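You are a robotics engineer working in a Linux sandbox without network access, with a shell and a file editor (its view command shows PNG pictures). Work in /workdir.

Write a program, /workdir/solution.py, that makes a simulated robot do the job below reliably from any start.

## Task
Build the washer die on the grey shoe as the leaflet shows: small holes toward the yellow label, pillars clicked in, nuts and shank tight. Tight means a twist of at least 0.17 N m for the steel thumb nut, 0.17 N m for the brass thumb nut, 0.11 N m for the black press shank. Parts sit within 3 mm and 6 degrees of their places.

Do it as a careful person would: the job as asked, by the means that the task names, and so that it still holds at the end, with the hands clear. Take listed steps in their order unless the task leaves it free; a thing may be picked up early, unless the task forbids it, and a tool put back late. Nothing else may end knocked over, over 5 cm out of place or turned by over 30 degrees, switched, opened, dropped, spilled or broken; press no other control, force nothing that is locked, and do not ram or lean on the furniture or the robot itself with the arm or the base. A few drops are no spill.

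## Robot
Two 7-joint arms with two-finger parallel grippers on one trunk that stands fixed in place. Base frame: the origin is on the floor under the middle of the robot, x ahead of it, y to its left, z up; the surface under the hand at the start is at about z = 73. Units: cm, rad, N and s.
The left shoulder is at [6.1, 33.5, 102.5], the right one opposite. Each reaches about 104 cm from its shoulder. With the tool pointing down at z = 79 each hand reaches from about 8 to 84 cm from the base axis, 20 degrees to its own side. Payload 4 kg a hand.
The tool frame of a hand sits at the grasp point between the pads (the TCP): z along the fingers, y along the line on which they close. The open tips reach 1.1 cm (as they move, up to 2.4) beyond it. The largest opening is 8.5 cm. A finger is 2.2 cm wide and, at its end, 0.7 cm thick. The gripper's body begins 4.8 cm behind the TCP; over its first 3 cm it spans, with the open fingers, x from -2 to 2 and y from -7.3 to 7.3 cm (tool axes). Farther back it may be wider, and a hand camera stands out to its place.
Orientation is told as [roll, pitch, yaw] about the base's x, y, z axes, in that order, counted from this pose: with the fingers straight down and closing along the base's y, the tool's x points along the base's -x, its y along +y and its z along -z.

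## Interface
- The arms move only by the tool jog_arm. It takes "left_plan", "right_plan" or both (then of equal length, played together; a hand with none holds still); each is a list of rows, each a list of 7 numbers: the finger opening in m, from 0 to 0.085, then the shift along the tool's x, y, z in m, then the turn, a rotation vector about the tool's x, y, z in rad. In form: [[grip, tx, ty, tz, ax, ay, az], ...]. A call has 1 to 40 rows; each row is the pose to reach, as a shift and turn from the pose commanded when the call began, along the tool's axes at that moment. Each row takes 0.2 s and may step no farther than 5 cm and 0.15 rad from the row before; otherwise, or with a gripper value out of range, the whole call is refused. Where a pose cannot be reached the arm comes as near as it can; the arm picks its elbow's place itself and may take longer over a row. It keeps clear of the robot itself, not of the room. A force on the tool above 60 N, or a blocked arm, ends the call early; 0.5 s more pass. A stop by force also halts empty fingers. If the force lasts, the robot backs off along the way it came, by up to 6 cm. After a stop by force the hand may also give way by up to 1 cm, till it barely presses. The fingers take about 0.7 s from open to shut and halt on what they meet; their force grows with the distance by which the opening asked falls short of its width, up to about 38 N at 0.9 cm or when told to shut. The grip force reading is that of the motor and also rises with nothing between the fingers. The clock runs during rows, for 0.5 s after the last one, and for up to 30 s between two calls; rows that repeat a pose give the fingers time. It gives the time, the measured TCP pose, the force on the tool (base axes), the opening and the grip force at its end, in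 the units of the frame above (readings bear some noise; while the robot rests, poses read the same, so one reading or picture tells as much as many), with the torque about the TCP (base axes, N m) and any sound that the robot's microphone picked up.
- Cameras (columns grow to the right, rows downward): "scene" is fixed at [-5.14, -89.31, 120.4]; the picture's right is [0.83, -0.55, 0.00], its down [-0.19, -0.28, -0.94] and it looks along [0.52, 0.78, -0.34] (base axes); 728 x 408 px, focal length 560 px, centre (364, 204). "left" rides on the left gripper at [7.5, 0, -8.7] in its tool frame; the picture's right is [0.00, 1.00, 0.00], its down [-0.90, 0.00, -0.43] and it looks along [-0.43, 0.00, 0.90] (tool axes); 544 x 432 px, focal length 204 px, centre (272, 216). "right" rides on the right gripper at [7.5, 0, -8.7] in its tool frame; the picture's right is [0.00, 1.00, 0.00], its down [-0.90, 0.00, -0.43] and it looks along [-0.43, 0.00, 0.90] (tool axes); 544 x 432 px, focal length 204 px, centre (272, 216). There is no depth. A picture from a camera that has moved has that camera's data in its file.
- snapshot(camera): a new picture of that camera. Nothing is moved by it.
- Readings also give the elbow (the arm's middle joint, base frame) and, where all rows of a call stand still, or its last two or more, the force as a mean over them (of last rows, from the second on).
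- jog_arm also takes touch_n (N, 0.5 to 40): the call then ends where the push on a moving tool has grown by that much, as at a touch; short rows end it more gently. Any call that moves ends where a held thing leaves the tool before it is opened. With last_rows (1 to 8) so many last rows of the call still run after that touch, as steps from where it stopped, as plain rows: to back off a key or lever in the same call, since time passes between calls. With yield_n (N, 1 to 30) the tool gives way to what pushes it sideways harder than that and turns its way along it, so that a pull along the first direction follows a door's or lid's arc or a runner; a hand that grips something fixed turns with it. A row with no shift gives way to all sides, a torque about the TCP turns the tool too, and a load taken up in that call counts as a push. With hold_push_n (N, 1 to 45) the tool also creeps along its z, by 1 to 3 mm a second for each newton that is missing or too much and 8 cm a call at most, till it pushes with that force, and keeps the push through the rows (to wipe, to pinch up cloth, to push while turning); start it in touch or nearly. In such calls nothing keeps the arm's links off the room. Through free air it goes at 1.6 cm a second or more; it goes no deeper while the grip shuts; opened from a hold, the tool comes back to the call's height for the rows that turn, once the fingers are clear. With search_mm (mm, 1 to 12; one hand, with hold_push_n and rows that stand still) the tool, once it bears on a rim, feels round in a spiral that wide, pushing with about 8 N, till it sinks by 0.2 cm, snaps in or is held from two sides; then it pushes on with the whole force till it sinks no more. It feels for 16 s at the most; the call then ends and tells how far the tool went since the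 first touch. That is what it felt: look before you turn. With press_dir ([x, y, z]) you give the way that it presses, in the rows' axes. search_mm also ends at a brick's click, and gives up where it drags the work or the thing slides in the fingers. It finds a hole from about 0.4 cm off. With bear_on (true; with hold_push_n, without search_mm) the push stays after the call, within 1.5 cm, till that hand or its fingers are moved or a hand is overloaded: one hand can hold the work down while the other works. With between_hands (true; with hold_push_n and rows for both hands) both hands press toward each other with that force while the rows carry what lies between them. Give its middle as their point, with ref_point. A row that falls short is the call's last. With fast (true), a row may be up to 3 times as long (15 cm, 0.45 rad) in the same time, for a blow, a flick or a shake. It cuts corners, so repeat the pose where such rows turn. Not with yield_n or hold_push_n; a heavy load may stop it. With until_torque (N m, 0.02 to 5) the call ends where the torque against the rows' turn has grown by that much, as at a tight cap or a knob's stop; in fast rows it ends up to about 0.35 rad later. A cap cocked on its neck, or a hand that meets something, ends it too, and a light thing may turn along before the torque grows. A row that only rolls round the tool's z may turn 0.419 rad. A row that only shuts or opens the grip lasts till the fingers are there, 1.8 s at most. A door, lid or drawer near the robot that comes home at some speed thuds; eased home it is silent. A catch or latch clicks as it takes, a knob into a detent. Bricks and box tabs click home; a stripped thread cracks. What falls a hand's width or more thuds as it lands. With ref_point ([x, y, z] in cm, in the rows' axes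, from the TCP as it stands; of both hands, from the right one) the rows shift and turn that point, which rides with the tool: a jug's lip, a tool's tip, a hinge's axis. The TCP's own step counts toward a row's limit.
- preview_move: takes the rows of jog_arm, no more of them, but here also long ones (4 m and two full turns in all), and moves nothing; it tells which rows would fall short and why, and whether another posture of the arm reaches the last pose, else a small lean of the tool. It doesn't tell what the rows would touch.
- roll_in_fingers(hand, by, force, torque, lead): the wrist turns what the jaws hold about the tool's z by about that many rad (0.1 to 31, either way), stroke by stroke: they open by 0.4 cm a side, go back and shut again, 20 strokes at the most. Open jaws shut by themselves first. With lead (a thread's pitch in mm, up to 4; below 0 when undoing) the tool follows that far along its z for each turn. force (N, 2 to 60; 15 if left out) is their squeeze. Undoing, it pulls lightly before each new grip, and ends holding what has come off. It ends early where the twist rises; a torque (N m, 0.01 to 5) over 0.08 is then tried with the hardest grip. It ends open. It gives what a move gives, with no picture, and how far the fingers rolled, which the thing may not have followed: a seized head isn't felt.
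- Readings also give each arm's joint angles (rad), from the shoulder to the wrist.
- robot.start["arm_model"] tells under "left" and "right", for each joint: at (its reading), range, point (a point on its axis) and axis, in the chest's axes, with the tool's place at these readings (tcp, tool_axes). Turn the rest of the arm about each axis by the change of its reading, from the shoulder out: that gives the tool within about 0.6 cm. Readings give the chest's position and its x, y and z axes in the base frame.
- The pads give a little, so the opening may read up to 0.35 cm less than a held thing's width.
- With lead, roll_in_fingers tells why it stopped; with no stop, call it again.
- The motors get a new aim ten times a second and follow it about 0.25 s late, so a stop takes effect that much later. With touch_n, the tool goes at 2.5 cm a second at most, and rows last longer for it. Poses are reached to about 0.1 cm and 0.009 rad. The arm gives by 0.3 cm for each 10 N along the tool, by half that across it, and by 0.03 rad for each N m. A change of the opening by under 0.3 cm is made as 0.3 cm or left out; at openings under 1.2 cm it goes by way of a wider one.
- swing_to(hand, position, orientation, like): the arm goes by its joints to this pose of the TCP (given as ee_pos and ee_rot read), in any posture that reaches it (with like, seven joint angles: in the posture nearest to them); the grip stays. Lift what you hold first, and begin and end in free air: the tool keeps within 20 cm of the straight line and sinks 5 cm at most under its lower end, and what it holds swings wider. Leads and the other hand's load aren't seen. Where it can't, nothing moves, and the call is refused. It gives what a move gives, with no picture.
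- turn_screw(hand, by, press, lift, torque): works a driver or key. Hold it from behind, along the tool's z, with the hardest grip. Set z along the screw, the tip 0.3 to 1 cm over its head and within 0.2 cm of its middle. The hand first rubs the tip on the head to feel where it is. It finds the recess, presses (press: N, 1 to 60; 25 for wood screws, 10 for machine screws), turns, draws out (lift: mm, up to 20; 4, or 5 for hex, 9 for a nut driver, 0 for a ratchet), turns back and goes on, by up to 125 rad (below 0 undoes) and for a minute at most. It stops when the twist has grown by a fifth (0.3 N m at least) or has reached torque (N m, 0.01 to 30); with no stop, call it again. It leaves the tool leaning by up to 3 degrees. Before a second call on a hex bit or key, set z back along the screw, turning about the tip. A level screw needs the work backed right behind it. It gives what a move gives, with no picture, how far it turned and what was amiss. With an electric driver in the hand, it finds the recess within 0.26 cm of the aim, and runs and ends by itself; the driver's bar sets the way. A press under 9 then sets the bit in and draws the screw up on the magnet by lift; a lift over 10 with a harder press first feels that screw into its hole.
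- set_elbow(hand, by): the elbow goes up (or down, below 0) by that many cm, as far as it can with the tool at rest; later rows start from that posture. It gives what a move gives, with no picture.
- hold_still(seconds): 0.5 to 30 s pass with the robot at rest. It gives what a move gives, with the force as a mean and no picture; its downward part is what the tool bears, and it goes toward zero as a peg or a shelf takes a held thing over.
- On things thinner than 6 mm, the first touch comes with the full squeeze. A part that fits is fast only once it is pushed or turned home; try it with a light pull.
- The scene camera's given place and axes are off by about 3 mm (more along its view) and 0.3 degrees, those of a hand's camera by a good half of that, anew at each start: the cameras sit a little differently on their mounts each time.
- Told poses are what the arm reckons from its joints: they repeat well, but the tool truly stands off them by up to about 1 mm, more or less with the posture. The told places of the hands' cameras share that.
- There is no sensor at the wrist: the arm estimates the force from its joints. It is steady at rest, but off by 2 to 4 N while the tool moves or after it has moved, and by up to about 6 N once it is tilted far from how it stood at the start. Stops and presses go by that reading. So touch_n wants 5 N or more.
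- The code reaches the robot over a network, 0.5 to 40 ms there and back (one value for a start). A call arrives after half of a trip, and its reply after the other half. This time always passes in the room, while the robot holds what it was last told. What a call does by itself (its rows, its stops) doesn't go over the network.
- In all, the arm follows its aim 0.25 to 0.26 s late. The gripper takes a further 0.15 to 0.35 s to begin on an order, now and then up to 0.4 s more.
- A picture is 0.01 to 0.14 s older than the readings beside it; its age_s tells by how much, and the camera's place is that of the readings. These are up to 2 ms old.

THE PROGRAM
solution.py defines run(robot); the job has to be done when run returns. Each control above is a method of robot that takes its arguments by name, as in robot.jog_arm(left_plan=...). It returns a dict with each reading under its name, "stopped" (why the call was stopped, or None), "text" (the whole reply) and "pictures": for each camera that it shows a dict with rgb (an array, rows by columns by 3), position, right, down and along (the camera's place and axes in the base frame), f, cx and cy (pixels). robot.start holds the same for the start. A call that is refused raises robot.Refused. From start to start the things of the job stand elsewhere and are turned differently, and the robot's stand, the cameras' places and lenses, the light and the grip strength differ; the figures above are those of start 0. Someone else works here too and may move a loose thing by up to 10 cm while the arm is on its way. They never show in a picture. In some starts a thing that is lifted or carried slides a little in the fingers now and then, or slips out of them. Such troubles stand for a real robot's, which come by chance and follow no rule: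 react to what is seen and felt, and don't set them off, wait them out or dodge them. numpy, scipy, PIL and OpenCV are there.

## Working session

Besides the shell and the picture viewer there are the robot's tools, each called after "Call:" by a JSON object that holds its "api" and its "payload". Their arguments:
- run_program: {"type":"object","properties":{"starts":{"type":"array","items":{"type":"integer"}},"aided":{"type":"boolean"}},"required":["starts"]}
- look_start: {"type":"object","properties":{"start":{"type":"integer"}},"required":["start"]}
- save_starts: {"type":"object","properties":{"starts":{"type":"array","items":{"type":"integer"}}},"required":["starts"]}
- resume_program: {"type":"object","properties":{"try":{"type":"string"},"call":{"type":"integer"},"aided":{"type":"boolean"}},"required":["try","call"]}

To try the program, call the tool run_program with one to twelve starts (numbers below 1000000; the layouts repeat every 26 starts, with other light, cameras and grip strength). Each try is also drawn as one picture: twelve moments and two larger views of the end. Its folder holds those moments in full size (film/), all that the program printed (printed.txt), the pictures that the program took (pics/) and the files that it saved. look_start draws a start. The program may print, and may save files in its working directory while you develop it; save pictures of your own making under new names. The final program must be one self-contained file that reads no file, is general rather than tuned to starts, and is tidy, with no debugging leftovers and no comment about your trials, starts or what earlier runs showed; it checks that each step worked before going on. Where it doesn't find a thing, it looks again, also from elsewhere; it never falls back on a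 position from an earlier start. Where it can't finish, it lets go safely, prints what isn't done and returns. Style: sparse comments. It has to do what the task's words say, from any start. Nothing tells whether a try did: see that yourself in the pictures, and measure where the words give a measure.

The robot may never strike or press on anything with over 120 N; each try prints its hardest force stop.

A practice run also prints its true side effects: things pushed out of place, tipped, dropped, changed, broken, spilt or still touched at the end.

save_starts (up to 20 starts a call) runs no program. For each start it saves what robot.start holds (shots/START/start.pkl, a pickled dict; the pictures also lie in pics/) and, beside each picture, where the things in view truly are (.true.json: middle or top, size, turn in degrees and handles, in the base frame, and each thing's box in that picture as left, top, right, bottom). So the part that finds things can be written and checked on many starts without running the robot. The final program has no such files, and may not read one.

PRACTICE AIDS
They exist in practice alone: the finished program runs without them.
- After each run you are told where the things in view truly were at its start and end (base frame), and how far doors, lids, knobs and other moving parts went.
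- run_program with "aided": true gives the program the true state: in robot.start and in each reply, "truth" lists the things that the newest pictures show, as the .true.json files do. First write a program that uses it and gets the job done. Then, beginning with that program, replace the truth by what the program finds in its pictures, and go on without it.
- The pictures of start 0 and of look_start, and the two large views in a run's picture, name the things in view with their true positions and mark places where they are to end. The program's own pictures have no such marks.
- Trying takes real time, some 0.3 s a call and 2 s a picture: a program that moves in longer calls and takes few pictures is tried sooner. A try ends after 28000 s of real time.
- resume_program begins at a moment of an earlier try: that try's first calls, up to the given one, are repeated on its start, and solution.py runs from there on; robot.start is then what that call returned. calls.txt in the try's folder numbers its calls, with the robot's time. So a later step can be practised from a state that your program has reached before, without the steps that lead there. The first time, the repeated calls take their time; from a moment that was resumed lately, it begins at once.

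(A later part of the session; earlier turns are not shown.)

```bash
cd /workdir && cat src/l_job.py
```

```text
# ---------------------------------------------------------------- the job

def spiral(n, snug):
    """The nth shift (x, y, turn) of a search that starts dense, and stays so for a snug fit."""
    r = np.sqrt(n) * (0.022 if snug else 0.035 * (1 + (n / 25) ** 2))
    return r * vec(np.cos(2.4 * n), np.sin(2.4 * n), np.sin(1.3 * n) / 12)


def apart(a, b):
    """The most that a point of a part moves between two poses."""
    return np.linalg.norm(a.points - b.world(a.solid.points), axis=1).max()


def held_pose(part, view, axes, pads):
    """Fits a part that is held between pads: as it was taken, or slid and swung between them."""
    def rated(trial, penalty, shift, spin):
        fit(trial, [view], (), (5, 3, 2, 1.5), shift, spin, axes)
        trial.score = agreement(trial, [view]) - penalty
        return trial

    if part.kind.round:
        trials = [rated(part.moved(axes[:, 0] * x), 0.15 * bool(x), (0.3, 0.1, 0), (0, 0, 0))
                  for x in (0, 0.45, -0.45, 0.9)]
    else:
        trials = [rated(part.copy(), 0, (0.3, 0.1, 0), (0, 0, 0.004))]
        for angle, slide in itertools.product((0, 0.08, -0.08), (0, 0.5)):
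            R = turn(axes[:, 1] * angle)
            trial = Thing(part.kind, R @ part.R, pads + R @ (part.t - pads) - UP * slide)
            if apart(rated(trial, 0.04, (0.3, 0.1, 0.3), (0.002, 0.06, 0.004)), trials[0]) > 0.18:
                trials.append(trial)
    return max(trials, key=lambda t: t.score)


class Job(Planner):
    def __init__(self, robot):
        super().__init__(robot)
        self.steps = leaflet_steps()
        self.lost = []

    def miss(self, thing, why):
        self.scene.refute(thing)
        raise Lost(why, thing.kind, thing.middle)

    def locate(self, move):
        """Measures the part from over it; False if the plan has to be made anew."""
        arm, thing, scene = move.arm, move.thing, self.scene
        others, views = scene.others(thing), [arm.look()]
        seen = fit(thing.copy(), views, others, (8, 5, 3, 2, 1.5))
        seen.score = likeness(seen, views, others)
        log('  seen', seen, 'moved', seen.middle - thing.middle)  #DBG
        note('pick', arm, seen)  #DBG
        if seen.score < min(0.22, 0.45 * thing.score) or np.linalg.norm(seen.middle - thing.middle) > 0.7:
            self.miss(thing, 'is not where it was')
        if not thing.kind.round and thing.kind is not TOP and not thing.on_edge:
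            twin = face_holes(seen, views, others)
            if twin is not seen:
                thing.R, thing.t = twin.R, twin.t
                return False
        move.stance = move.stance.carried(thing, seen)
        p, R = move.grasp.on(move.stance)
        if not all(arm.kin.reaches(p + UP * rise, R, 0.4) for rise in (0, LOOK_RISE)):
            thing.R, thing.t = seen.R, seen.t
            return False
        gone = [t for t in self.forget_moved(views, thing) if np.linalg.norm(t.middle - thing.middle) < 18]
        self.lost += [(t.middle, t.kind) for t in gone]
        return not gone

    def pick(self, move):
        arm, grasp, scene = move.arm, move.grasp, self.scene
        self.use(arm)
        p, R = grasp.on(move.stance)
        self.open_hand(arm, min(OPEN, grasp.width + 4))
        self.go(arm, p + UP * LOOK_RISE, R)
        if not self.locate(move):
            return False
        p, R = grasp.on(move.stance)
        top = move.thing.points[:, 2].max()
        tips = p[2] + (hand_points(round(grasp.width, 1))[0] @ R[2]).min()
        arm.move(p + UP * min(LOOK_RISE, top + 0.7 - tips), R, grip=grasp.width + move.play, rest=2)
        scene.things.remove(move.thing)
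        if not arm.lower(p[2], 0.4):
            arm.lift(5)
            self.miss(move.thing, 'could not be reached')
        arm.fingers(0)
        if abs(arm.width - grasp.width) > (0.4 if move.seat else 0.55):
            arm.fingers(max(arm.width, grasp.width) + move.play)
            arm.lift(5)
            self.miss(move.thing, 'was not between the fingers')
        scene.note_grip(move.thing)
        arm.load = copy.copy(grasp)
        arm.load.t = grasp.t + grasp.R @ ((arm.pos - p) @ R * (1, 0, 1))
        log('  gripped', arm.width, 'off', (arm.pos - p) @ R)  #DBG
        note('grip', arm, arm.look())  #DBG
        arm.lift(2.5, 0.7)
        return True

    def regard(self, arm, view, least=0.0):
        """Corrects where the load is thought to sit in the fingers; gives by how much."""
        part = arm.load.part(arm.pos, arm.axes)
        seen = held_pose(part, view, arm.axes, arm.pos + arm.axes[:, 2] * (tip_length(arm.width) - 0.5))
        moved = apart(seen, part)
        log('  held: moved', moved, (seen.middle - part.middle) @ arm.axes, 'spin', np.degrees(Rotation.from_matrix(seen.R @ part.R.T).as_rotvec() @ arm.axes), 'score', seen.score)  #DBG
        note('hold', arm, seen)  #DBG
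        if moved < least or seen.score < 0.22:
            return 0.0
        if part.kind.round and moved < 0.12:  # so little is as likely an error of the fit
            seen.t = (seen.t + part.t) / 2
        arm.load.R, arm.load.t = seen.R.T @ arm.axes, seen.local(arm.pos)
        return moved

    def let_go(self, arm, thing, width):
        arm.ease()
        arm.load = None
        self.scene.things.append(thing)
        arm.fingers(max(arm.width, width))
        tips = arm.pos[2] + (hand_points(round(arm.width, 1))[0] @ arm.axes[2]).min()
        arm.lift(max(0, thing.points[:, 2].max() - tips) + 2, 1)

    def set_down(self, arm, target, release):
        p, R = arm.load.on(target)
        self.go(arm, p + UP * (arm.load.hover + 0.4), R)
        if not target.kind.round and self.regard(arm, arm.look(), 0.3):
            p, R = arm.load.on(target)
            arm.move(p + UP * 3, R)
        if arm.lower(p[2] + 0.5, 0.4):
            arm.lower(p[2] - 0.35, 0.1, 5)
        log('  set', target.kind.name, arm.pos - p)  #DBG
        if arm.pos[2] > p[2] + arm.load.slack + 0.5:
            self.shunned.append(vec(*target.middle[:2], TABLE))
            arm.lift(2)
            raise Trouble('the spot is not free')
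        thing = target.moved(vec(*(arm.pos - p)[:2], TABLE - target.points[:, 2].min()))
        thing.score, thing.placed = 1, True
        self.let_go(arm, thing, arm.load.width + release)
        if thing.on_edge:
            self.scene.things.remove(thing)
            raise Lost('has tipped over', thing.kind, thing.middle, thing)

    def turn_over(self, giver):
        """Passes a plate to the other hand, which takes it from its far side."""
        taker = next(arm for arm in self.arms if arm is not giver)
        level = {arm: rot_x(-arm.kin.sign * PI / 2) @ tool_axes(PI) for arm in self.arms}
        self.go(giver, HANDOVER, level[giver])
        self.regard(giver, giver.look(), 0.15)
        part = giver.load.part(giver.pos, giver.axes).reversed()
        taken = (part.middle - giver.pos) @ giver.axes[:, 0]
        holds = [Grasp(part.kind, 0, taken - np.copysign(2.9, taken), 0, part.kind.hold, 0, yaw) for yaw in (0, PI)]
        grasp = max(holds, key=lambda g: g.on(part)[1][:, 0] @ level[taker][:, 0])
        p, R = grasp.on(part)
        log('  handover', taken, grasp.across, p, giver.pos)  #DBG
        self.open_hand(taker)
        try:
            self.go(taker, p - 9 * R[:, 2], R)
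            taker.move(p - 3 * R[:, 2], grip=grasp.width + 1.8, rest=1)
            taker.move(p, step=0.5, rest=1)
            note('grip', taker, taker.look())  #DBG
            taker.fingers(0)
            if abs(taker.width - grasp.width) < 0.4:
                giver.load, taker.load, self.active = None, grasp, taker
                self.scene.senses[part.kind] = 1
        finally:
            empty = giver if taker.load else taker
            empty.fingers(OPEN)
            empty.move(empty.aim - 14 * empty.aim_axes[:, 2])
            self.park(empty)

    def put_aside(self, arm):
        """Stands or lays what the arm holds on a free spot, or failing that on whatever is below it."""
        for upright in (True, True, False, False):
            part = arm.load.part(arm.pos, arm.axes)
            attitudes = [R if upright else R @ part.R for R in flat(15, 2 * PI)]
            spots, relief = self.free_spots(part, [arm]), Relief(self.scene.things)
            _, target, release = self.best_spot(arm, arm.load, part, attitudes, spots, relief)
            try:
                if target is not None:
                    return self.set_down(arm, target, release)
            except Trouble:
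                if not arm.load:
                    raise
        arm.lower(TABLE)
        part = arm.load.part(arm.pos, arm.axes)
        self.let_go(arm, part, arm.width + 1)
        self.miss(part, 'found no free place')

    def take_aim(self, arm, seat, target):
        """Measures the load and the work in one picture; gives the load's place as seen from there."""
        p, R = arm.load.on(target)
        p = p + UP * (seat.entry + arm.load.hover)
        if not seat.kind.round:
            side = self.scene.shoe.R[:, 1]
            p += 6 * side * np.sign(side @ (arm.kin.shoulder - p))
            p += UP * self.shortfall(self.outline(arm), p, R, 1.5)
        forced_drop(self, arm, seat, p, R)  #DBG
        self.go(arm, p, R)
        view = arm.look()
        moved = self.regard(arm, view)
        if seat.kind.round and moved > (0.2 if seat.torque else 0.33):
            raise Trouble(f'the {seat.kind.name} is off the middle of the fingers')
        base = next(t for t in self.scene.things if t.kind is seat.base)
        others = self.scene.others(base) + [arm.load.part(arm.pos, arm.axes)]
        seen = fit(base.copy(), [view], others, (3, 2, 1.5, 1.5), (0.15, 0.15, 0), (0, 0, 0.003))
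        log('  base: moved', seen.t - base.t, 'yaw', np.degrees(seen.yaw - base.yaw), 'agr', agreement(seen, [view], others))  #DBG
        return target.carried(base, seen) if agreement(seen, [view], others) > 0.3 else target

    def feel_in(self, arm, seat, target):
        """Lowers the load, hopping about where it is caught; gives how high it is left, None if it won't go in."""
        def pose(shift, height):
            p, R = arm.load.on(target.spun(shift[2] * (not kind.round)))
            return p + vec(*shift[:2], height), R

        def left():
            part = arm.load.part(arm.pos, arm.axes)
            return part.t[2] - target.t[2] + (not kind.round) * 0.7 * part.solid.radius * abs(part.R[2, 0])

        kind, goal, slack = seat.kind, max(seat.catch, seat.stop(arm.load)), arm.load.slack
        centre, hops = np.zeros(3), 0
        arm.move(*pose(centre, max(left(), seat.entry + arm.load.hover)), rest=1)
        arm.lower(pose(centre, seat.entry + 0.25)[0][2], 0.3)
        centre[2] = wrap(target.yaw - arm.load.part(arm.pos, arm.axes).yaw)
        shift, level, height = centre, left(), left()
        mouth = seat.entry if level < seat.entry + 0.38 else level  # higher when the load has slid down
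        for _ in range(90 if mouth == seat.entry or not seat.torque else 0):
            depth = mouth - level
            if hops > 1 and depth > 0.4 and not kind.round:
                return level
            if hops:
                lifted, shift = pose(shift, level + 0.18), centre + spiral(hops, kind in RINGS)
                arm.follow([lifted] * 2 + [pose(shift, level + h) for h in (0.18, 0.18, -0.06, -0.3, -0.3)])
            elif kind.round and depth > 0.4:
                arm.lower(pose(shift, goal - 0.2)[0][2])
            else:
                arm.move(*pose(shift, max(goal - 0.2, level - (0.7 if depth > 1.2 else 0.32))), step=0.16, rest=1)
            if not kind.round:
                self.regard(arm, arm.look(), 0.15)
            last, height = height, left()
            log('  feel', hops, 'left', height, 'xy', (arm.pos - pose(np.zeros(3), 0)[0])[:2], 'yaw', np.degrees(wrap(arm.load.part(arm.pos, arm.axes).yaw - target.yaw)))  #DBG
            if kind in RINGS and hops > 1 and last - 0.14 < height < level - 0.13:  # it only tips in the fingers
                break
            if height < goal + seat.leeway(hops):
                return height
            if height < level - 0.13:
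                level, centre, hops = height, shift, 0
                continue
            level, hops = level if hops else height, hops + 1
            if hops > (20 if seat.rim else 6) and not seat.torque and level < min(goal + slack + 0.3, mouth - 0.5):
                arm.move(*pose(centre, level - 1.0), step=0.2, rest=2)
                return level
            if hops > (28 if mouth == seat.entry else 13):
                break
        arm.move(*pose(centre, level + 0.2), step=0.2)
        arm.lift(max(seat.entry + arm.load.hover - level, seat.entry + 0.8), 0.4)
        return None

    def insert(self, move):
        arm, seat = move.arm, move.seat
        for each in self.arms:
            each.clicks = 0
        seat.fell_in = False
        left = self.feel_in(arm, seat, self.take_aim(arm, seat, move.target))
        if left is None:
            for below in self.steps[max(0, [seat in step for step in self.steps].index(True) - 1)]:
                below.done = below.done and below.kind is PILLAR
            raise Trouble(f'the {seat.kind.name} did not go in')
        if seat.torque:
            home = arm.pos - UP * left
            arm.move(vec(*arm.aim[:2], arm.pos[2] - 4 * arm.GIVE), step=0.2, rest=1)  # a light push starts the thread
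            seat.tight = self.tighten(arm, seat, home, seat.catch)
        self.let_go(arm, seat.fill(self.scene.shoe, left * (not seat.torque)), move.grasp.width + move.release)
        if seat.torque and not seat.tight:
            self.unseat(seat, 'did not come tight')

    def try_thread(self, move):
        """Tells which face of the top plate is up: from the wrong one, the shank sinks in and meets no thread."""
        arm, seat = move.arm, move.seat
        left = self.feel_in(arm, seat, self.take_aim(arm, seat, move.target))
        if left is not None:
            home = arm.pos[2] - left
            arm.move(vec(*arm.aim[:2], home), step=0.2, rest=1)
            log('  thread?', left, arm.pos[2] - home)  #DBG
            self.scene.senses[TOP] = 1 if arm.pos[2] > home + seat.catch / 2 else -1
            del self.scene.fell[TOP]
            arm.lift(seat.entry + 1.5, 0.3)

    def tighten(self, arm, seat, home, left):
        """Screws a part down, the hand following it to home; True if the twist rose when little was left."""
        arm.load, per_rad, sunk = None, seat.pitch / (20 * PI), 0.0
        for _ in range(9):
            margin = 0.075 if sunk < left + 0.1 else 0.025  # a weak grip slips before the higher twist
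            sunk += per_rad * arm.roll(30, lead=seat.pitch, torque=seat.torque + margin)
            if 'rose to the torque' in arm.text:
                if sunk > left - 0.35 * seat.catch:
                    return True
                sunk -= per_rad * arm.roll(-sunk / per_rad - 1, lead=-seat.pitch, force=40)
            elif arm.width < 1 or sunk > left + 0.9:
                break
            else:
                arm.move(home + UP * max(left - sunk, 0), step=0.2, rest=1)
        return False

    def tighten_again(self, seat):
        """Takes a new grip on a part that is on its thread already."""
        move = self.plan_fitting(seat.thing, seat)
        if move is None:
            raise Stuck(f'the fingers cannot turn the {seat.kind.name}')
        arm, (home, R) = move.arm, move.grasp.on(move.target)
        self.use(arm)
        self.open_hand(arm, move.grasp.width + move.release)
        self.go(arm, home + UP * (seat.catch + move.grasp.hover + 1), R)
        if arm.lower(home[2] + seat.proud):
            seat.tight = self.tighten(arm, seat, home, seat.proud)
        self.scene.things.remove(seat.thing)
        self.let_go(arm, seat.fill(self.scene.shoe), move.grasp.width + move.release)
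        if not seat.tight:
            self.unseat(seat, 'did not come tight')

    def touch_down(self, touch, deeper):
        """Sets the finger tips on a part, feeling for it so much deeper than it should be."""
        self.use(touch.arm)
        self.open_hand(touch.arm, touch.width)
        self.go(touch.arm, touch.p + UP * 2, touch.R)
        touch.arm.lower(touch.p[2] - deeper, 0.2)

    def slide(self, touch):
        arm, thing = touch.arm, touch.thing
        self.touch_down(touch, 1.0)
        there = -0.22 < arm.pos[2] - touch.p[2] < 0.5
        if there:
            start = arm.pos
            arm.press(9)
            arm.press(9, touch.shift)
            thing.t += (arm.pos - start) * (1, 1, 0)
        arm.lift(4)
        if not there:
            self.miss(thing, 'is not where it was')

    def push(self, seat, force, more=0.0, x=0.0):
        """Presses on a part, at x astride a plate's guide, and by more N; gives its height before and after."""
        thing, width = seat.thing, 3.2 * bool(x)
        attitudes = map(tool_axes, thing.yaw + vec(0, PI) if x else SPINS)
        touch = self.plan_touch(thing, -UP * seat.proud, attitudes, x, width)
        if touch is None:
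            raise Stuck(f'the fingers cannot press on the {thing.kind.name}')
        arm, home = touch.arm, touch.p[2] - seat.proud
        self.touch_down(touch, seat.proud + 0.5)
        before = arm.pos[2] - home
        arm.press(force)
        if more:
            arm.move(arm.aim - UP * arm.GIVE * more, step=0.15, rest=3)
        arm.lift(1.0, 1.0)
        arm.lower(home - 0.5, 0.2)
        after = arm.pos[2] - home
        log('  pushed', before, after)  #DBG
        arm.lift(3)
        return before, after

    def walk_home(self, seat):
        """Presses down a plate that binds on its guides, always at its higher end."""
        x = PILLAR_X if seat.kind in (HOLDER, TOP) else STUD_X
        heights = {x: np.inf, -x: np.inf}
        for n in range(12):
            end = max(heights, key=heights.get)
            heights[end] = self.push(seat, min(45, 18 + 9 * n), x=end)[1]
            if max(heights.values()) < 0.2:
                self.scene.things = self.scene.others(seat.thing) + [seat.fill(self.scene.shoe)]
                return
        self.unseat(seat, 'sticks on its guides')

    def sits(self, thing, views):
        """Whether the pictures show the part in its place."""
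        others = self.scene.others(thing)
        seen = fit(thing.copy(), views, others, (4, 3, 2, 1.5), (0.08, 0.08, 0.3), (0.05, 0.05, 0.01))
        score = max(agreement(seen, [v], others) for v in views) if views else 0
        log('  sits', thing.kind.name, seen.middle - thing.middle, 'tilt', np.degrees(seen.tilt), 'agr', score)  #DBG
        return score > 0.3 and np.linalg.norm(seen.middle - thing.middle) < 0.28 and seen.tilt < 0.1

    def secure(self, seat):
        """Presses a part home if it needs that, and checks it."""
        if seat.torque and not seat.tight:
            self.tighten_again(seat)
        elif seat.proud:
            self.walk_home(seat)
        thing = seat.thing
        if thing.kind is PILLAR:
            for more in (0, 8, 8):
                before, after = self.push(seat, seat.push, more)
                if any(arm.clicks for arm in self.arms) or (after < 0.1 and before - after > 0.08):
                    break
            else:
                self.unseat(seat, 'did not click in')
        elif seat.push and (proud := self.push(seat, seat.push)[1]) > 0.22:
            if thing.kind in RINGS or proud > 0.8:
                self.unseat(seat, 'stands proud')
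            seat.vacate(proud)
            raise Trouble(f'the {thing.kind.name} stands proud')
        self.open_hand(self.active)
        view = self.active.look()
        note('seated', self.active, thing)  #DBG
        if not self.sits(thing, [view]) and not self.sits(thing, self.look_round(thing.middle, 3)):
            self.unseat(seat, 'is not in its place')
        seat.done = True

    def unseat(self, seat, why):
        thing, seat.thing, seat.tight = seat.thing, None, False
        self.scene.things.remove(thing)
        raise Lost(why, thing.kind, thing.middle)

    def deliver(self, move):
        if move.seat and move.seat.trial:
            self.try_thread(move)
        elif move.seat:
            self.insert(move)
        elif self.scene.upside_down(move.thing):
            self.turn_over(move.arm)
        else:
            self.set_down(move.arm, move.target, move.release)

    def advance(self, seats):
        """Does the next thing that these seats need."""
        scene, kind = self.scene, seats[0].kind
        parts = [t for t in scene.loose() if t.kind is kind]
        empty = [seat for seat in seats if not seat.thing]
        fallen = [(s, t) for s in empty for t in parts if not s.fell_in and s.takes(t, scene.shoe)]
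        if self.active.load:
            self.put_aside(self.active)
        elif self.lost:
            near, lost = self.lost.pop()
            self.search(near, lost, empty if lost is kind else [])
        elif fallen:
            seat, thing = fallen[0]
            seat.fell_in = not seat.torque
            above = thing.points[:, 2].max() - seat.pose(scene.shoe).points[:, 2].max()
            scene.things = scene.others(thing) + [seat.fill(scene.shoe, above)]
        elif any(seat.thing for seat in seats):
            self.secure(next(seat for seat in seats if seat.thing))
        elif not parts:
            self.search(scene.dropped.get(kind, scene.shoe.t), kind, empty)
            if not any(t.kind is kind for t in scene.loose()):
                raise Stuck(f'the {kind.name} was not found')
        elif not scene.sense(parts[0]) and parts[0].placed:
            self.advance([shank_seat(*scene.shoe.local(parts[0].t), trial=True, fell_in=True)])
        elif (move := self.next_move(seats)) is None:
            if len(scene.doubts(parts[0])) > 1:
                raise Stuck(f'there is no way to take the {kind.name}')
            self.miss(parts[0], 'seems out of reach')
        elif isinstance(move, Touch):
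            log('MOVE slide', move.thing, move.arm.side, move.shift, move.cost)  #DBG
            self.slide(move)
        else:
            log('MOVE', move.thing, move.arm.side, 'seat' if move.seat else move.target, 'cost', move.cost, 'slant', move.grasp.slant, 'across', move.grasp.across, 'low', move.grasp.low, 'play', move.play)  #DBG
            if self.pick(move):
                self.deliver(move)

    def build(self):
        self.survey()
        log('SCENE', *self.scene.things, sep='\n  ')  #DBG
        turns = collections.Counter()
        while todo := [seat for step in self.steps for seat in step if not seat.done]:
            checkpoint(self)  #DBG
            kind = todo[0].kind
            turns[kind] += 1
            if turns[kind] > 10 + 18 * kind.count:
                raise Stuck(f'the {kind.name} went wrong too often')
            try:
                self.advance([seat for seat in todo if seat.kind is kind])
            except Lost as lost:
                log('LOST', lost)  #DBG
                self.scene.note_fall(lost.falling)
                self.lost.append((lost.near, lost.kind))
            except Trouble:
                log('TROUBLE', __import__('sys').exc_info()[1])  #DBG
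                continue

    def clear_away(self):
        for arm in sorted(self.arms, key=lambda a: a is not self.active):
            with contextlib.suppress(Trouble):
                if arm.load:
                    self.put_aside(arm)
            with contextlib.suppress(Trouble):
                self.park(arm)


def run(robot):
    job = Job(robot)
    try:
        job.build()
    except (Trouble, Stuck) as trouble:
        print('Stopped:', trouble)
    finally:
        job.clear_away()
    undone = [seat.kind.name for step in job.steps for seat in step if not seat.done]
    print('Not done: ' + ', '.join(undone) if undone else 'The die is built.')
```

```bash
cd /workdir && cat src/k_plan.py
```

```text
# ---------------------------------------------------------------- planning

@dataclasses.dataclass(eq=False)
class Seat:
    """A part's place in the shoe's frame, and how the part gets there."""

    kind: Kind
    x: float
    y: float
    z: float
    entry: float  # how far over its place the part first meets the work
    base: Kind = SHOE  # what it is lined up with
    rim: float = 0.0  # a surface that the fingers must stay above
    catch: float = 0.0  # how far over its place a thread or a snap holds it up
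    push: float = 0.0
    torque: float = 0.0
    pitch: float = 1.25
    thing: Thing = None
    proud: float = 0.0
    tight: bool = False
    done: bool = False
    fell_in: bool = False
    trial: bool = False  # the part is only tried here, and taken out again

    def pose(self, shoe, above=0.0):
        return Thing(self.kind, shoe.R, shoe.world(vec(self.x, self.y, self.z + above)))

    def cocked(self, shoe):
        """Poses of a part that is caught askew on its way in."""
        if not self.kind.round:
            return [self.pose(shoe, above).tilted(shoe.R[:, 1] * angle)
                    for above in np.arange(0.6, self.entry + 0.5, 0.6) for angle in (-0.06, 0, 0.06)]
        axes = [R[0] for R in flat(30, 2 * PI)]
        if self.kind in RINGS:
            return [self.pose(shoe, 0.6).tilted(angle * axis) for axis in axes for angle in (0.55, PI / 2)]
        foot = self.pose(shoe, self.entry - 0.3).t
        return [Thing(self.kind, turn(angle * axis), foot) for axis in axes for angle in (0.12, 0.24, 0.36)]

    def fill(self, shoe, above=0.0):
        """Takes the part as being here; a plate or a threaded part may stand that far above."""
        self.proud = above if above > 0.25 and (self.torque or not self.kind.round) else 0.0
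        self.thing = self.pose(shoe, self.proud)
        self.thing.fitted = True
        return self.thing

    def vacate(self, above):
        """Takes the part as loose again, caught that far over its place."""
        thing, self.thing, self.fell_in = self.thing, None, True
        thing.t[2] += above
        thing.score, thing.fitted, thing.guided = 0.2, False, True

    def takes(self, thing, shoe):
        """Whether a part lies in this seat, or so that a push will put it there."""
        place = self.pose(shoe)
        off, R = place.local(thing.middle) - thing.solid.middle, place.R.T @ thing.R
        upright = (abs(R[2, 2]) if self.kind.two_ended else R[2, 2]) > 0.99
        in_line = self.kind.round or (abs(R[0, 0]) if self.kind is TOP else R[0, 0]) > 0.99
        low = -0.3 < off[2] < (0.8 if self.push else self.catch + 0.3 if self.kind.round else self.entry - 0.4)
        return thing.kind is self.kind and upright and in_line and low and np.hypot(*off[:2]) < 0.25

    def stop(self, grasp):
        """How far over its place the part has to be let go."""
        return max(0.0, self.rim + 0.12 - self.z - grasp.low)

    def leeway(self, tries):
        """How far short of its goal the part counts as in; a punch can still catch on the stripper plate there."""
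        if self.kind in PUNCHES:
            return 0.08
        return min(0.16, 0.09 + 0.015 * tries) if self.torque or self.rim else 0.2


def shank_seat(x, y, z, **options):
    """The shank's place in a top plate that lies there."""
    return Seat(SHANK, x, y, z + 0.28, 0.92, TOP, catch=0.47, torque=0.11, pitch=1.5, **options)


def leaflet_steps():
    def both(kind, x, *args, **options):
        return [Seat(kind, side * x, 0, *args, **options) for side in (1, -1)]

    return [[Seat(DIE, 0, 0, 2.2, 3.1)],
            [Seat(LARGE_RING, 0, LARGE_Y, 2.2, 1.2, DIE, rim=3.4, push=12)],
            [Seat(SMALL_RING, 0, SMALL_Y, 2.2, 1.2, DIE, rim=3.4, push=12)],
            [Seat(STRIPPER, 0, 0, 3.4, 1.9)],
            both(STEEL_NUT, STUD_X, 4.4, 1.0, catch=0.75, torque=0.17),
            both(PILLAR, PILLAR_X, 0.6, 1.6, catch=0.13, push=45),
            both(SPRING, PILLAR_X, 2.2, 8.4),
            both(BUSH, PILLAR_X, 6.2, 4.4),
            [Seat(HOLDER, 0, 0, 6.8, 3.35)],
            [Seat(LARGE_PUNCH, 0, LARGE_Y, 3.9, 4.1, HOLDER, rim=8.0, push=8)],
            [Seat(SMALL_PUNCH, 0, SMALL_Y, 3.9, 4.1, HOLDER, rim=8.0, push=8)],
            [Seat(SPACER, 0, 0, 8.0, 3.0, HOLDER)],
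            [Seat(TOP, 0, 0, 8.8, 2.2, HOLDER)],
            both(BRASS_NUT, STUD_X, 10.0, 1.0, TOP, catch=0.75, torque=0.17),
            [shank_seat(0, 0, 8.8)]]


@dataclasses.dataclass
class Move:
    cost: float
    arm: Arm
    grasp: Grasp
    thing: Thing
    stance: Thing
    play: float
    target: Thing
    release: float
    seat: Seat = None


@dataclasses.dataclass
class Touch:
    """How the finger tips bear on a part, and how far they draw it along."""

    cost: float
    arm: Arm
    thing: Thing
    p: np.ndarray
    R: np.ndarray
    shift: np.ndarray
    width: float


LOOK_RISE = 6.5
HANDOVER = vec(48, 0, 98)


class Planner(Worker):
    """Chooses which arm takes which part, how, and where to."""

    def __init__(self, robot):
        super().__init__(robot)
        self.shunned = []

    def plan_fitting(self, thing, seat):
        """The best way to take a part straight to its seat; None if there is none."""
        relief, best = Relief(self.scene.others(thing)), None
        sources, targets = stances(thing), stances(seat.pose(self.scene.shoe))
        for grasp in grasps(thing.kind):
            stop = seat.stop(grasp)
            if best and grasp.cost > best.cost - 0.3:
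                break
            if abs(grasp.slant) > thing.kind.slant or stop > min(1.4, seat.entry - 0.35):
                continue
            if seat.torque and (grasp.across or grasp.low < 0.3):
                continue
            above = [t.moved(UP * stop) for t in targets]
            for arm in self.arms:
                rise = seat.entry + grasp.hover - stop
                there, target, release = best_stance(arm, grasp, above, relief, rise, grasp.releases)
                if target is not None:
                    target = target.moved(-UP * stop)
                    here, stance, play = best_stance(arm, grasp, sources, relief, LOOK_RISE, grasp.plays)
                    cost = grasp.cost + here + there + 0.2 * (arm is not self.active)
                    if stance is not None and (best is None or cost < best.cost):
                        best = Move(cost, arm, grasp, thing, stance, play, target, release, seat)
        return best

    def free_spots(self, thing, takers):
        """Roomy places on the table that these arms reach from straight above, the handiest first."""
        grid = np.stack(np.meshgrid(np.arange(34, 64, 2.0), np.arange(-40, 41, 2.0), [TABLE]), -1).reshape(-1, 3)
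        space = np.min([np.minimum.reduce([t.distance(grid + UP * h, False) for h in (0.5, 2.5)])
                        for t in self.scene.others(thing)], axis=0)
        space -= 0 if thing.kind.round else thing.solid.radius - 3
        reach = np.min([np.linalg.norm((grid - arm.kin.shoulder)[:, :2], axis=1) for arm in takers], axis=0)
        cost = 3 * np.maximum(0, 9 - space) + 0.1 * np.linalg.norm(grid - thing.middle, axis=1)
        cost += 0.1 * np.linalg.norm(grid - self.scene.shoe.t, axis=1) + np.maximum(0, reach - 60)
        good = (space > 3.5) & (reach < 66)
        spots = []
        for spot in grid[good][np.argsort(cost[good])]:
            if all(np.linalg.norm(spot - s) > 7 for s in spots + self.shunned):
                spots.append(spot)
        return spots[:5]

    def plan_setting(self, thing, takers):
        """The best way to stand a part on a free spot, or else to lay it there."""
        relief, kind = Relief(self.scene.others(thing)), thing.kind
        spots = self.free_spots(thing, takers)
        ways = [(thing, flat(15, 2 * PI))]
        if kind.round and thing.tilt > 1:
            ways.append((thing, [R @ rot_y(PI / 2) @ rot_z(a) for R in flat(30, 2 * PI) if R[0, 0] < -0.4
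                                 for a in (0, PI)]))
        elif not thing.level:
            if thing.on_edge:  # held by its faces, it is set down leaning and sinks flat as the fingers open
                leaning = [R @ rot_x(a) for R in flat(30, 2 * PI) for a in (0.95, -0.95)]
                ways += [(thing.leaning(tilt), leaning) for tilt in np.linspace(thing.tilt, PI / 2, 3)]
            ways += [(thing.righted(share), ways[0][1]) for share in (0.35, 0.7, 1)]
        ways += [(thing.moved(UP * shallower), ways[0][1]) for shallower in (0.2, 0.45)]
        for source, attitudes in ways:
            best, sources = None, stances(source)
            for grasp, arm in itertools.product(grasps(kind), self.arms):
                if best and grasp.cost > best.cost - 1.0:
                    break
                here, stance, play = best_stance(arm, grasp, sources, relief, LOOK_RISE, grasp.plays)
                if stance is not None:
                    there, target, release = self.best_spot(arm, grasp, thing, attitudes, spots, relief)
                    cost = grasp.cost + here + there + 3 * (self.scene.upside_down(thing) and not grasp.across)
                    if target is not None and (best is None or cost < best.cost):
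                        best = Move(cost, arm, grasp, thing, stance, play, target, release)
            if best:
                return best
        return None

    def best_spot(self, arm, grasp, thing, attitudes, spots, relief):
        """Where and how a part is best let go; a squat one may be, a little above the table."""
        kind = thing.kind
        above = np.clip(0.15 - grasp.low, 0, 0.55) if kind.squat and attitudes[0][2, 2] > 0.999 else 0
        for n, spot in enumerate(spots):
            poses = [Thing(kind, R, spot + UP * (above - (kind.solid.points @ R[2]).min())) for R in attitudes]
            poses = poses if kind.round else [t for t in poses if not clash(t, self.scene.others(thing))]
            cost, target, release = best_stance(arm, grasp, poses, relief, 4, grasp.releases)
            if target is not None:
                return cost + 0.3 * n + 3 * above, target, release
        return np.inf, None, 0

    def plan_touch(self, thing, shift, attitudes, x=0.0, width=0.0):
        """The best way to bear on a part's top, x from its middle, while it moves by shift; None if there is none."""
        nearest = min(self.arms, key=lambda a: np.linalg.norm(a.kin.shoulder - thing.t))
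        way = [(by, Relief(self.scene.others(thing) + [thing.moved(by)])) for by in np.outer((0, 0.5, 1), shift)]
        top, options = thing.world(vec(x, 0, thing.kind.height)), []
        if thing.tilt > 1:
            top = vec(*thing.middle[:2], 2 * thing.middle[2] - thing.points[:, 2].min())
        for R in attitudes:
            p = top - R @ vec(-1.1 * np.sign(R[2, 0].round(2)), 0, tip_length(width))
            if all(room(p + by + UP * 0.3, R, (width,), relief) for by, relief in way):
                for arm in self.arms:
                    cost = sum(arm.kin.posture(q, R, arm.joints)[1] for q in (p + UP * 2, p + shift))
                    cost += 3 * (arm is not nearest) + 5 * abs(R[2, 0])
                    options.append(Touch(cost, arm, thing, p, R, shift, width))
        return min((o for o in options if o.cost < np.inf), key=lambda o: o.cost, default=None)

    def plan_sliding(self, thing):
        """The shortest free slide of a plate or a lying part to where the fingers can take it."""
        relief, outline = Relief(self.scene.others(thing)), thing.points
        lengthwise, anyhow = ([tool_axes(yaw, lean) for lean in (0, 0.35, 0.7) for yaw in yaws]
                              for yaws in (thing.yaw + vec(PI / 2, -PI / 2), SPINS[::2]))
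        ways = [(anyhow, 2.3 * (thing.kind in (DIE, STRIPPER, SPACER)), 0)]  # the tips keep clear of the large holes
        ways = ways if thing.kind.round else [(lengthwise, 0, 3.4)] + ways
        holds = [grasp for grasp in grasps(thing.kind) if (abs(grasp.slant) > 1.5) == thing.kind.round][:8]
        for distance in (2.5, 4.5, 7, 11):
            options = []
            for shift in (distance * R[0] for R in flat(30, 2 * PI)):
                swept = np.vstack([outline + share * shift for share in np.linspace(0.1, 1, 8)])
                if (relief.at(swept) < swept[:, 2] + 0.2).all() and swept[:, 0].min() > 32:
                    options += [(best_stance(arm, grasp, stances(thing.moved(shift)), relief, LOOK_RISE,
                                             grasp.plays[:2])[0] + grasp.cost, shift)
                                for arm in self.arms for grasp in holds]
            for way, (cost, shift) in itertools.product(ways, sorted(options, key=lambda o: o[0])[:8]):
                if cost < np.inf and (touch := self.plan_touch(thing, shift, *way)):
                    return touch
        return None

    def in_the_way(self, thing, seat):
        """A loose part that lies on this one or on its seat."""
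        seated = seat.pose(self.scene.shoe)
        for other in self.scene.loose():
            p = other.points
            for below in (thing, seated) if other is not thing and other.kind is not seat.base else ():
                flat_p = np.c_[p[:, :2], np.full(len(p), below.middle[2])]
                over = below.distance(flat_p, False) < (0.3 if below is seated else -0.1)
                if over.any() and (p[over, 2].min() > below.middle[2] if below is thing
                                   else p[:, 2].max() > seated.t[2]):
                    return other
        return None

    def next_move(self, seats):
        """Fits a part if that can be done in one go, else moves it, or what hinders it, to a free spot."""
        things = [t for t in self.scene.loose() if t.kind is seats[0].kind]
        blocker = self.in_the_way(things[0], seats[0])
        if blocker is None or len(things) > 1:
            direct = [self.plan_fitting(t, s) for t in things for s in seats
                      if t.level and self.scene.sense(t) > 0 and self.in_the_way(t, s) is None]
            if any(direct):
                return min(filter(None, direct), key=lambda m: m.cost)
        if blocker:
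            return self.plan_setting(blocker, self.arms) or self.plan_freeing(blocker, seats[0])
        over = seats[0].pose(self.scene.shoe).t + UP * (seats[0].entry + seats[0].kind.hold + 5)
        takers = [arm for arm in self.arms if arm.kin.reaches(over, DOWN)] or self.arms
        moves = [self.plan_setting(t, takers) for t in things]
        if any(moves):
            return min(filter(None, moves), key=lambda m: m.cost)
        return self.plan_freeing(things[0], seats[0])

    def plan_freeing(self, thing, seat):
        """Makes room for the fingers by sliding the part, or by taking a neighbour away."""
        if (thing.tilt > 1) == thing.kind.round and (touch := self.plan_sliding(thing)):
            return touch
        near = sorted(self.scene.loose(), key=lambda t: t.distance(thing.middle, False))
        near = [t for t in near if t is not thing and not t.placed and t.distance(thing.middle, False) < 12]
        return next(filter(None, (self.plan_setting(t, self.arms) for t in near[:3]
                                  if not self.in_the_way(t, seat))), None)
```

```bash
cd /workdir && cat src/h_scene.py
```

```text
# ---------------------------------------------------------------- the scene

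def clash(thing, others):
    """Whether the thing would reach into the table or into another thing."""
    p = thing.world(thing.solid.core)
    near = [o for o in others if o is not thing and o.distance(thing.middle, False) < thing.solid.radius]
    gaps = np.array([o.distance(p) for o in near] + [np.ones(len(p))])
    if p[:, 2].min() < TABLE - 0.3 or (gaps < -0.15).mean(1).max() > 0.08 or (gaps.min(0) < 0).mean() > 0.3:
        return True
    return any((thing.distance(o.world(o.solid.core), thing.guided) < -0.1).mean() > 0.08 for o in near)


def rests(thing, others):
    """Whether the thing touches the table or other things on all sides of its middle."""
    p = thing.world(np.vstack([thing.solid.points, thing.solid.core]))
    touches = [p[p[:, 2] < TABLE + 0.4]]
    for other in others:
        if other.kind is not LEAFLET and other.distance(thing.middle, False) < thing.solid.radius + 0.4:
            q = other.points
            touches += [p[other.distance(p) < 0.4], q[thing.distance(q) < 0.4]]
    around = (np.vstack(touches) - thing.middle) @ np.array([R[0] for R in flat(45, 2 * PI)]).T
    return around.max(0, initial=-1).min() > -0.4


def settle(thing, views, others, ground, dropped):
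    """The best fit near this pose: flat on what is under it, or else tilted over an edge."""
    def rate(trial, penalty, *freedom):
        fit(trial, views, others, (4, 3, 2, 1.5), *freedom)
        trial.score = 0 if clash(trial, others) else likeness(trial, views, others) - penalty - unusual
        if trial.score > 0.1:
            trial.score *= min(1, sum(seen_share(trial, v, others) for v in views)) ** 2
        return trial

    views = nearest_views(views, thing.middle, 5)
    if thing.kind.squat and thing.tilt > 1:
        starts = [thing.tilted(UP * a) for a in SPINS[:12:2]]
        thing = max((fit(t, views, others, (4, 2)) for t in starts), key=lambda t: agreement(t, views, others))
    elif thing.kind.round and not thing.level:
        along = unit(thing.R[:, 2] * (1, 1, 0))
        for way, turns in ((np.cross(along, UP), (0,)), (along, (0,) if thing.kind.two_ended else (0, PI))):
            starts = [thing.tilted(UP * a).moved(way * by) for a in turns for by in (0, 0.5, -0.5, 1, -1)]
            if agreement(fit(thing.copy(), views, others, (4, 2)), views, others) > 0.08:
                thing = max((fit(t, views, others, (3, 2)) for t in starts), key=lambda t: agreement(t, views, others))
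    unusual = 0 if thing.tilt < 1 or thing.kind in (SHANK, SPRING, *dropped) else 0.1
    outline = thing.points
    foot, under = outline[:, 2].min(), ground.at(outline, 0.25)
    under = np.where(under < foot + 1.5, under, foot)
    low, high = under.min(), under.max()
    trials = [rate(thing.copy(), 0)]
    if high - low > 0.3 and trials[0].score + clash(trials[0], others) > 0.1:
        other = thing.copy()
        other.t[2] += (high if high - foot > foot - low else low) - foot
        trials.append(rate(other, 0.03))
        axis = np.cross(unit(((under - under.mean()) @ (outline - thing.middle)) * (1, 1, 0)), UP)
        for angle in (0.3, 0.7) if thing.kind.height < 2 or not thing.level else ():
            tilted = thing.tilted(axis * min(angle, angle * 1.7 / thing.solid.radius))
            tilted.t[2] += low - tilted.world(thing.solid.points)[:, 2].min()
            rate(tilted, 0.06, (1, 1, 0.1), (0.05, 0.05, 0.2))
            if abs(tilted.tilt - thing.tilt) > 0.07:
                trials.append(tilted)
    return max(trials, key=lambda t: t.score)


def face_holes(thing, views, others):
    """A plate or its half-turned twin, whichever has its holes where the pictures do."""
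    views = nearest_views(views, thing.middle, 5)
    twin = fit(thing.spun(PI), views, others, (2, 1.5))
    twin.score = thing.score + likeness(twin, views, others) - likeness(thing, views, others)
    return twin if twin.score > thing.score else thing


class Scene:
    """What is known to be on the table."""

    def __init__(self):
        self.things, self.refuted = [], []
        self.dropped = {}  # kinds that may have fallen over, with where they were last
        self.fell = {}  # plates that have dropped, with where their own x axis then pointed
        self.senses = {}  # -1 for plates whose own x axis runs against that of their model
        self.shoe = self.board = None
        self.clutter = ()  # planes with the edges that belonged to no known thing in the first pictures

    def of(self, kind):
        return [t for t in self.things if t.kind is kind]

    def missing(self, kinds=PLATES + ROUNDS):
        return [k for k in kinds if len(self.of(k)) < k.count]

    def loose(self):
        return [t for t in self.things if t.kind in PLATES + ROUNDS and not t.fitted]

    def others(self, *things):
        return [t for t in self.things if t not in things]

    def refute(self, thing):
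        """Drops a thing; a find of its kind at that place counts for less from now on."""
        self.things = self.others(thing)
        self.refuted.append(thing)

    def doubts(self, thing):
        return [t for t in self.refuted if t.kind is thing.kind and np.linalg.norm(t.middle - thing.middle) < 1]

    def note_fall(self, thing):
        if thing and thing.kind in (DIE, STRIPPER, SPACER, TOP):
            self.fell[thing.kind] = self.senses.get(thing.kind, 1) * thing.R[:, 0]

    def note_grip(self, thing):
        if thing.kind in self.fell and thing.kind is not TOP:
            self.senses[thing.kind] = self.sense(thing)
            del self.fell[thing.kind]

    def sense(self, thing):
        """-1 for a plate that seems to have spun round in a fall, as it has rolled over; 0 if its holes can't tell."""
        if thing.kind not in self.fell:
            return self.senses.get(thing.kind, 1)
        return 0 if thing.kind is TOP else -1 if thing.R[:, 0] @ self.fell[thing.kind] < -0.2 else 1

    def upside_down(self, thing):
        return self.sense(thing) < 0 and not thing.on_edge

    def find_fixtures(self, plan, mounts):
        """Finds the shoe, the board and the leaflet, and with them the cameras' mounts."""
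        def best(found):
            for thing in found:
                views = nearest_views(plan.views, thing.t, 8)
                fit(thing, views, reaches=(6, 4, 3, 2))
                singly = sorted(agreement(fit(thing.copy(), [v], reaches=(6, 4, 3, 2)), [v]) for v in views)
                thing.score = sum(singly[-3:]) / 3
            return max((t for t in found if t.score > 0.28), key=lambda t: t.score, default=None)

        plan.explain([])
        self.shoe = best(plan.matches(SHOE, flat(3), 3))
        self.board = best(plan.matches(BOARD, flat(3, 2 * PI), 3))
        if self.shoe is None or self.board is None:
            return False
        self.things = [self.shoe, self.board]
        calibrate(self.things, plan.views, mounts)
        return self.find_leaflet(plan.views) and self.face_label(plan.views)

    def find_leaflet(self, views):
        behind = Plan(views, (self.shoe.t[0] + 12, AREA[0][1]), (min(114, self.shoe.t[0] + 42), AREA[1][1]), 2)
        leaning = [rot_z(a) @ rot_y(LEAFLET_LEAN) for a in np.radians(np.arange(-25, 26))]
        found = [fit(thing, views, (), (8, 5, 3, 2)) for thing in behind.matches(LEAFLET, leaning, 12)]
        for thing in found:
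            thing.score = agreement(thing, views, self.things)
        self.things += sorted(found, key=lambda t: -t.score)[:1]
        return bool(found)

    def face_label(self, views):
        """Turns the shoe's model so that the label is on its -y side."""
        yellow = []
        for side in (-1, 1):
            face = self.shoe.world(np.array([(x, 4.5 * side, z) for x in range(-4, 5) for z in (0.6, 1.1, 1.6)]))
            facing = [v for v in views if side * unit(self.shoe.local(v.eye) - (0, 4.5 * side, 1))[1] > 0.25]
            yellow.append(tint(face, nearest_views(facing, face[13], 4))[1])
        if yellow[1] > yellow[0]:
            self.shoe.R = self.shoe.R @ rot_z(PI)
        return max(yellow) > 0.25

    def note_clutter(self, plan):
        plan.explain(self.things)
        self.clutter = [plan.plane(level, False) for level in range(4)]

    def find(self, plan, earlier=(), least=0.3):
        """Adds the missing parts that the plan shows, the plain poses first; gives all candidates."""
        def candidates(kinds, attitudes, count, first=0):
            plan.explain(self.things)
            return [settle(thing, plan.views, self.things, plan.relief, self.dropped)
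                    for kind in self.missing(kinds) for group in attitudes(kind)
                    for thing in shortlist(plan.matches(kind, group, 15 * count), plan.views, count)[first:]]

        found = []
        for x in (-10.5, -5.5) if self.missing([PILLAR]) else ():
            pillar = Thing(PILLAR, np.eye(3), self.board.world(vec(x, RACK_Y, RACK_FLOOR)))
            views = nearest_views(plan.views, pillar.middle, 5)
            pillar.score = likeness(fit(pillar, views, self.things, shift=(0.1, 0.1, 0)), views, self.things)
            self.accept([pillar], 0.45)
            found.append(pillar)
        plan.explain(self.things)
        for thing in (t for t in earlier if not t.level or t.kind in self.dropped):
            views = nearest_views(plan.views, thing.middle, 4)
            fit(thing, views, self.things, shift=(0.3, 0.3, 0.1), spin=(0.05, 0.05, 0.2))
            thing.score = likeness(thing, views, self.things) - (0.02 if thing.kind in self.dropped else 0.08)
            found.append(thing)
        if self.missing(PLATES):
            found += [face_holes(t, plan.views, self.things) for t in candidates(PLATES, plain, 4)]
            self.accept(found, 0.4)
        if self.missing(ROUNDS):
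            found += candidates(ROUNDS, plain, 14)
            self.accept([t for t in found if t.kind not in self.dropped], 0.5)
        if self.missing(ROUNDS):
            found += candidates(ROUNDS, odd, 8)
            self.accept(found, 0.5)
        if self.missing(ROUNDS) and plan.size.prod() * CELL ** 2 > 4000:
            found += candidates(ROUNDS, lambda kind: plain(kind) + odd(kind), 30, 8)
        if self.missing(ROUNDS) and self.clutter:
            plan.old = self.clutter
            found += candidates(ROUNDS, lambda kind: plain(kind) + odd(kind), 8)
        self.accept(found, least)
        mark_known(plan.views, [])
        return found

    def find_fallen(self, kind, views, low, high, guesses):
        """Candidates for a part at any height and tilt, as when it has dropped on the work."""
        def matches(some, groups, step):
            plan = Plan(some, low, high)
            plan.explain(self.things)
            return [t for plane in range(0, 16, step) for group in groups for t in plan.matches(kind, group, 2, plane)]

        if kind.round:
            starts = shortlist(matches(views, plain(kind) + odd(kind), 1), views, 24)
        else:
            starts = shortlist([t for v in views[:3] for t in matches([v], plain(kind), 2)], views, 10)
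            starts += shortlist(matches(views, odd(kind), 1), views, 6)
        mark_known(views, self.things)
        found = []
        for trial in [t for thing in starts for t in askew(thing)] + guesses:
            trial.guided = trial in guesses
            close = nearest_views(views, trial.middle, 4)
            fit(trial, close, self.things, (8, 5, 3, 2, 1.5), (1, 1, 1), (0.3, 0.3, 0.3))
            if (trial.guided or rests(trial, self.things)) and not clash(trial, self.things):
                trial.score = likeness(trial, close, self.things) - 0.02
                found.append(trial)
        log('  fallen', sorted(found, key=lambda t: -t.score)[:3])  #DBG
        mark_known(views, [])
        return found

    def find_seated(self, places, views):
        """Candidates for a part that has dropped into one of these places; a sunk ring shows only its bore."""
        for thing in places:
            thing.guided, flush, close = True, thing.kind in RINGS, nearest_views(views, thing.middle, 4)
            mark_known(close, self.things * flush)
            fit(thing, close, self.things, (3, 2, 1.5), (0.03, 0.03, 0.15), (0, 0, 0))
            thing.score = likeness(thing, close, self.things) + (0.08 if flush else -0.08)
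        log('  seated?', places)  #DBG
        mark_known(views, [])
        return places

    def accept(self, found, least):
        def worth(thing):
            return thing.score - 0.1 * len(self.doubts(thing))

        for thing in sorted(found, key=lambda t: -worth(t)):
            if worth(thing) > least and thing not in self.things and self.missing([thing.kind]):
                if not clash(thing, self.things):
                    self.things.append(thing)
```

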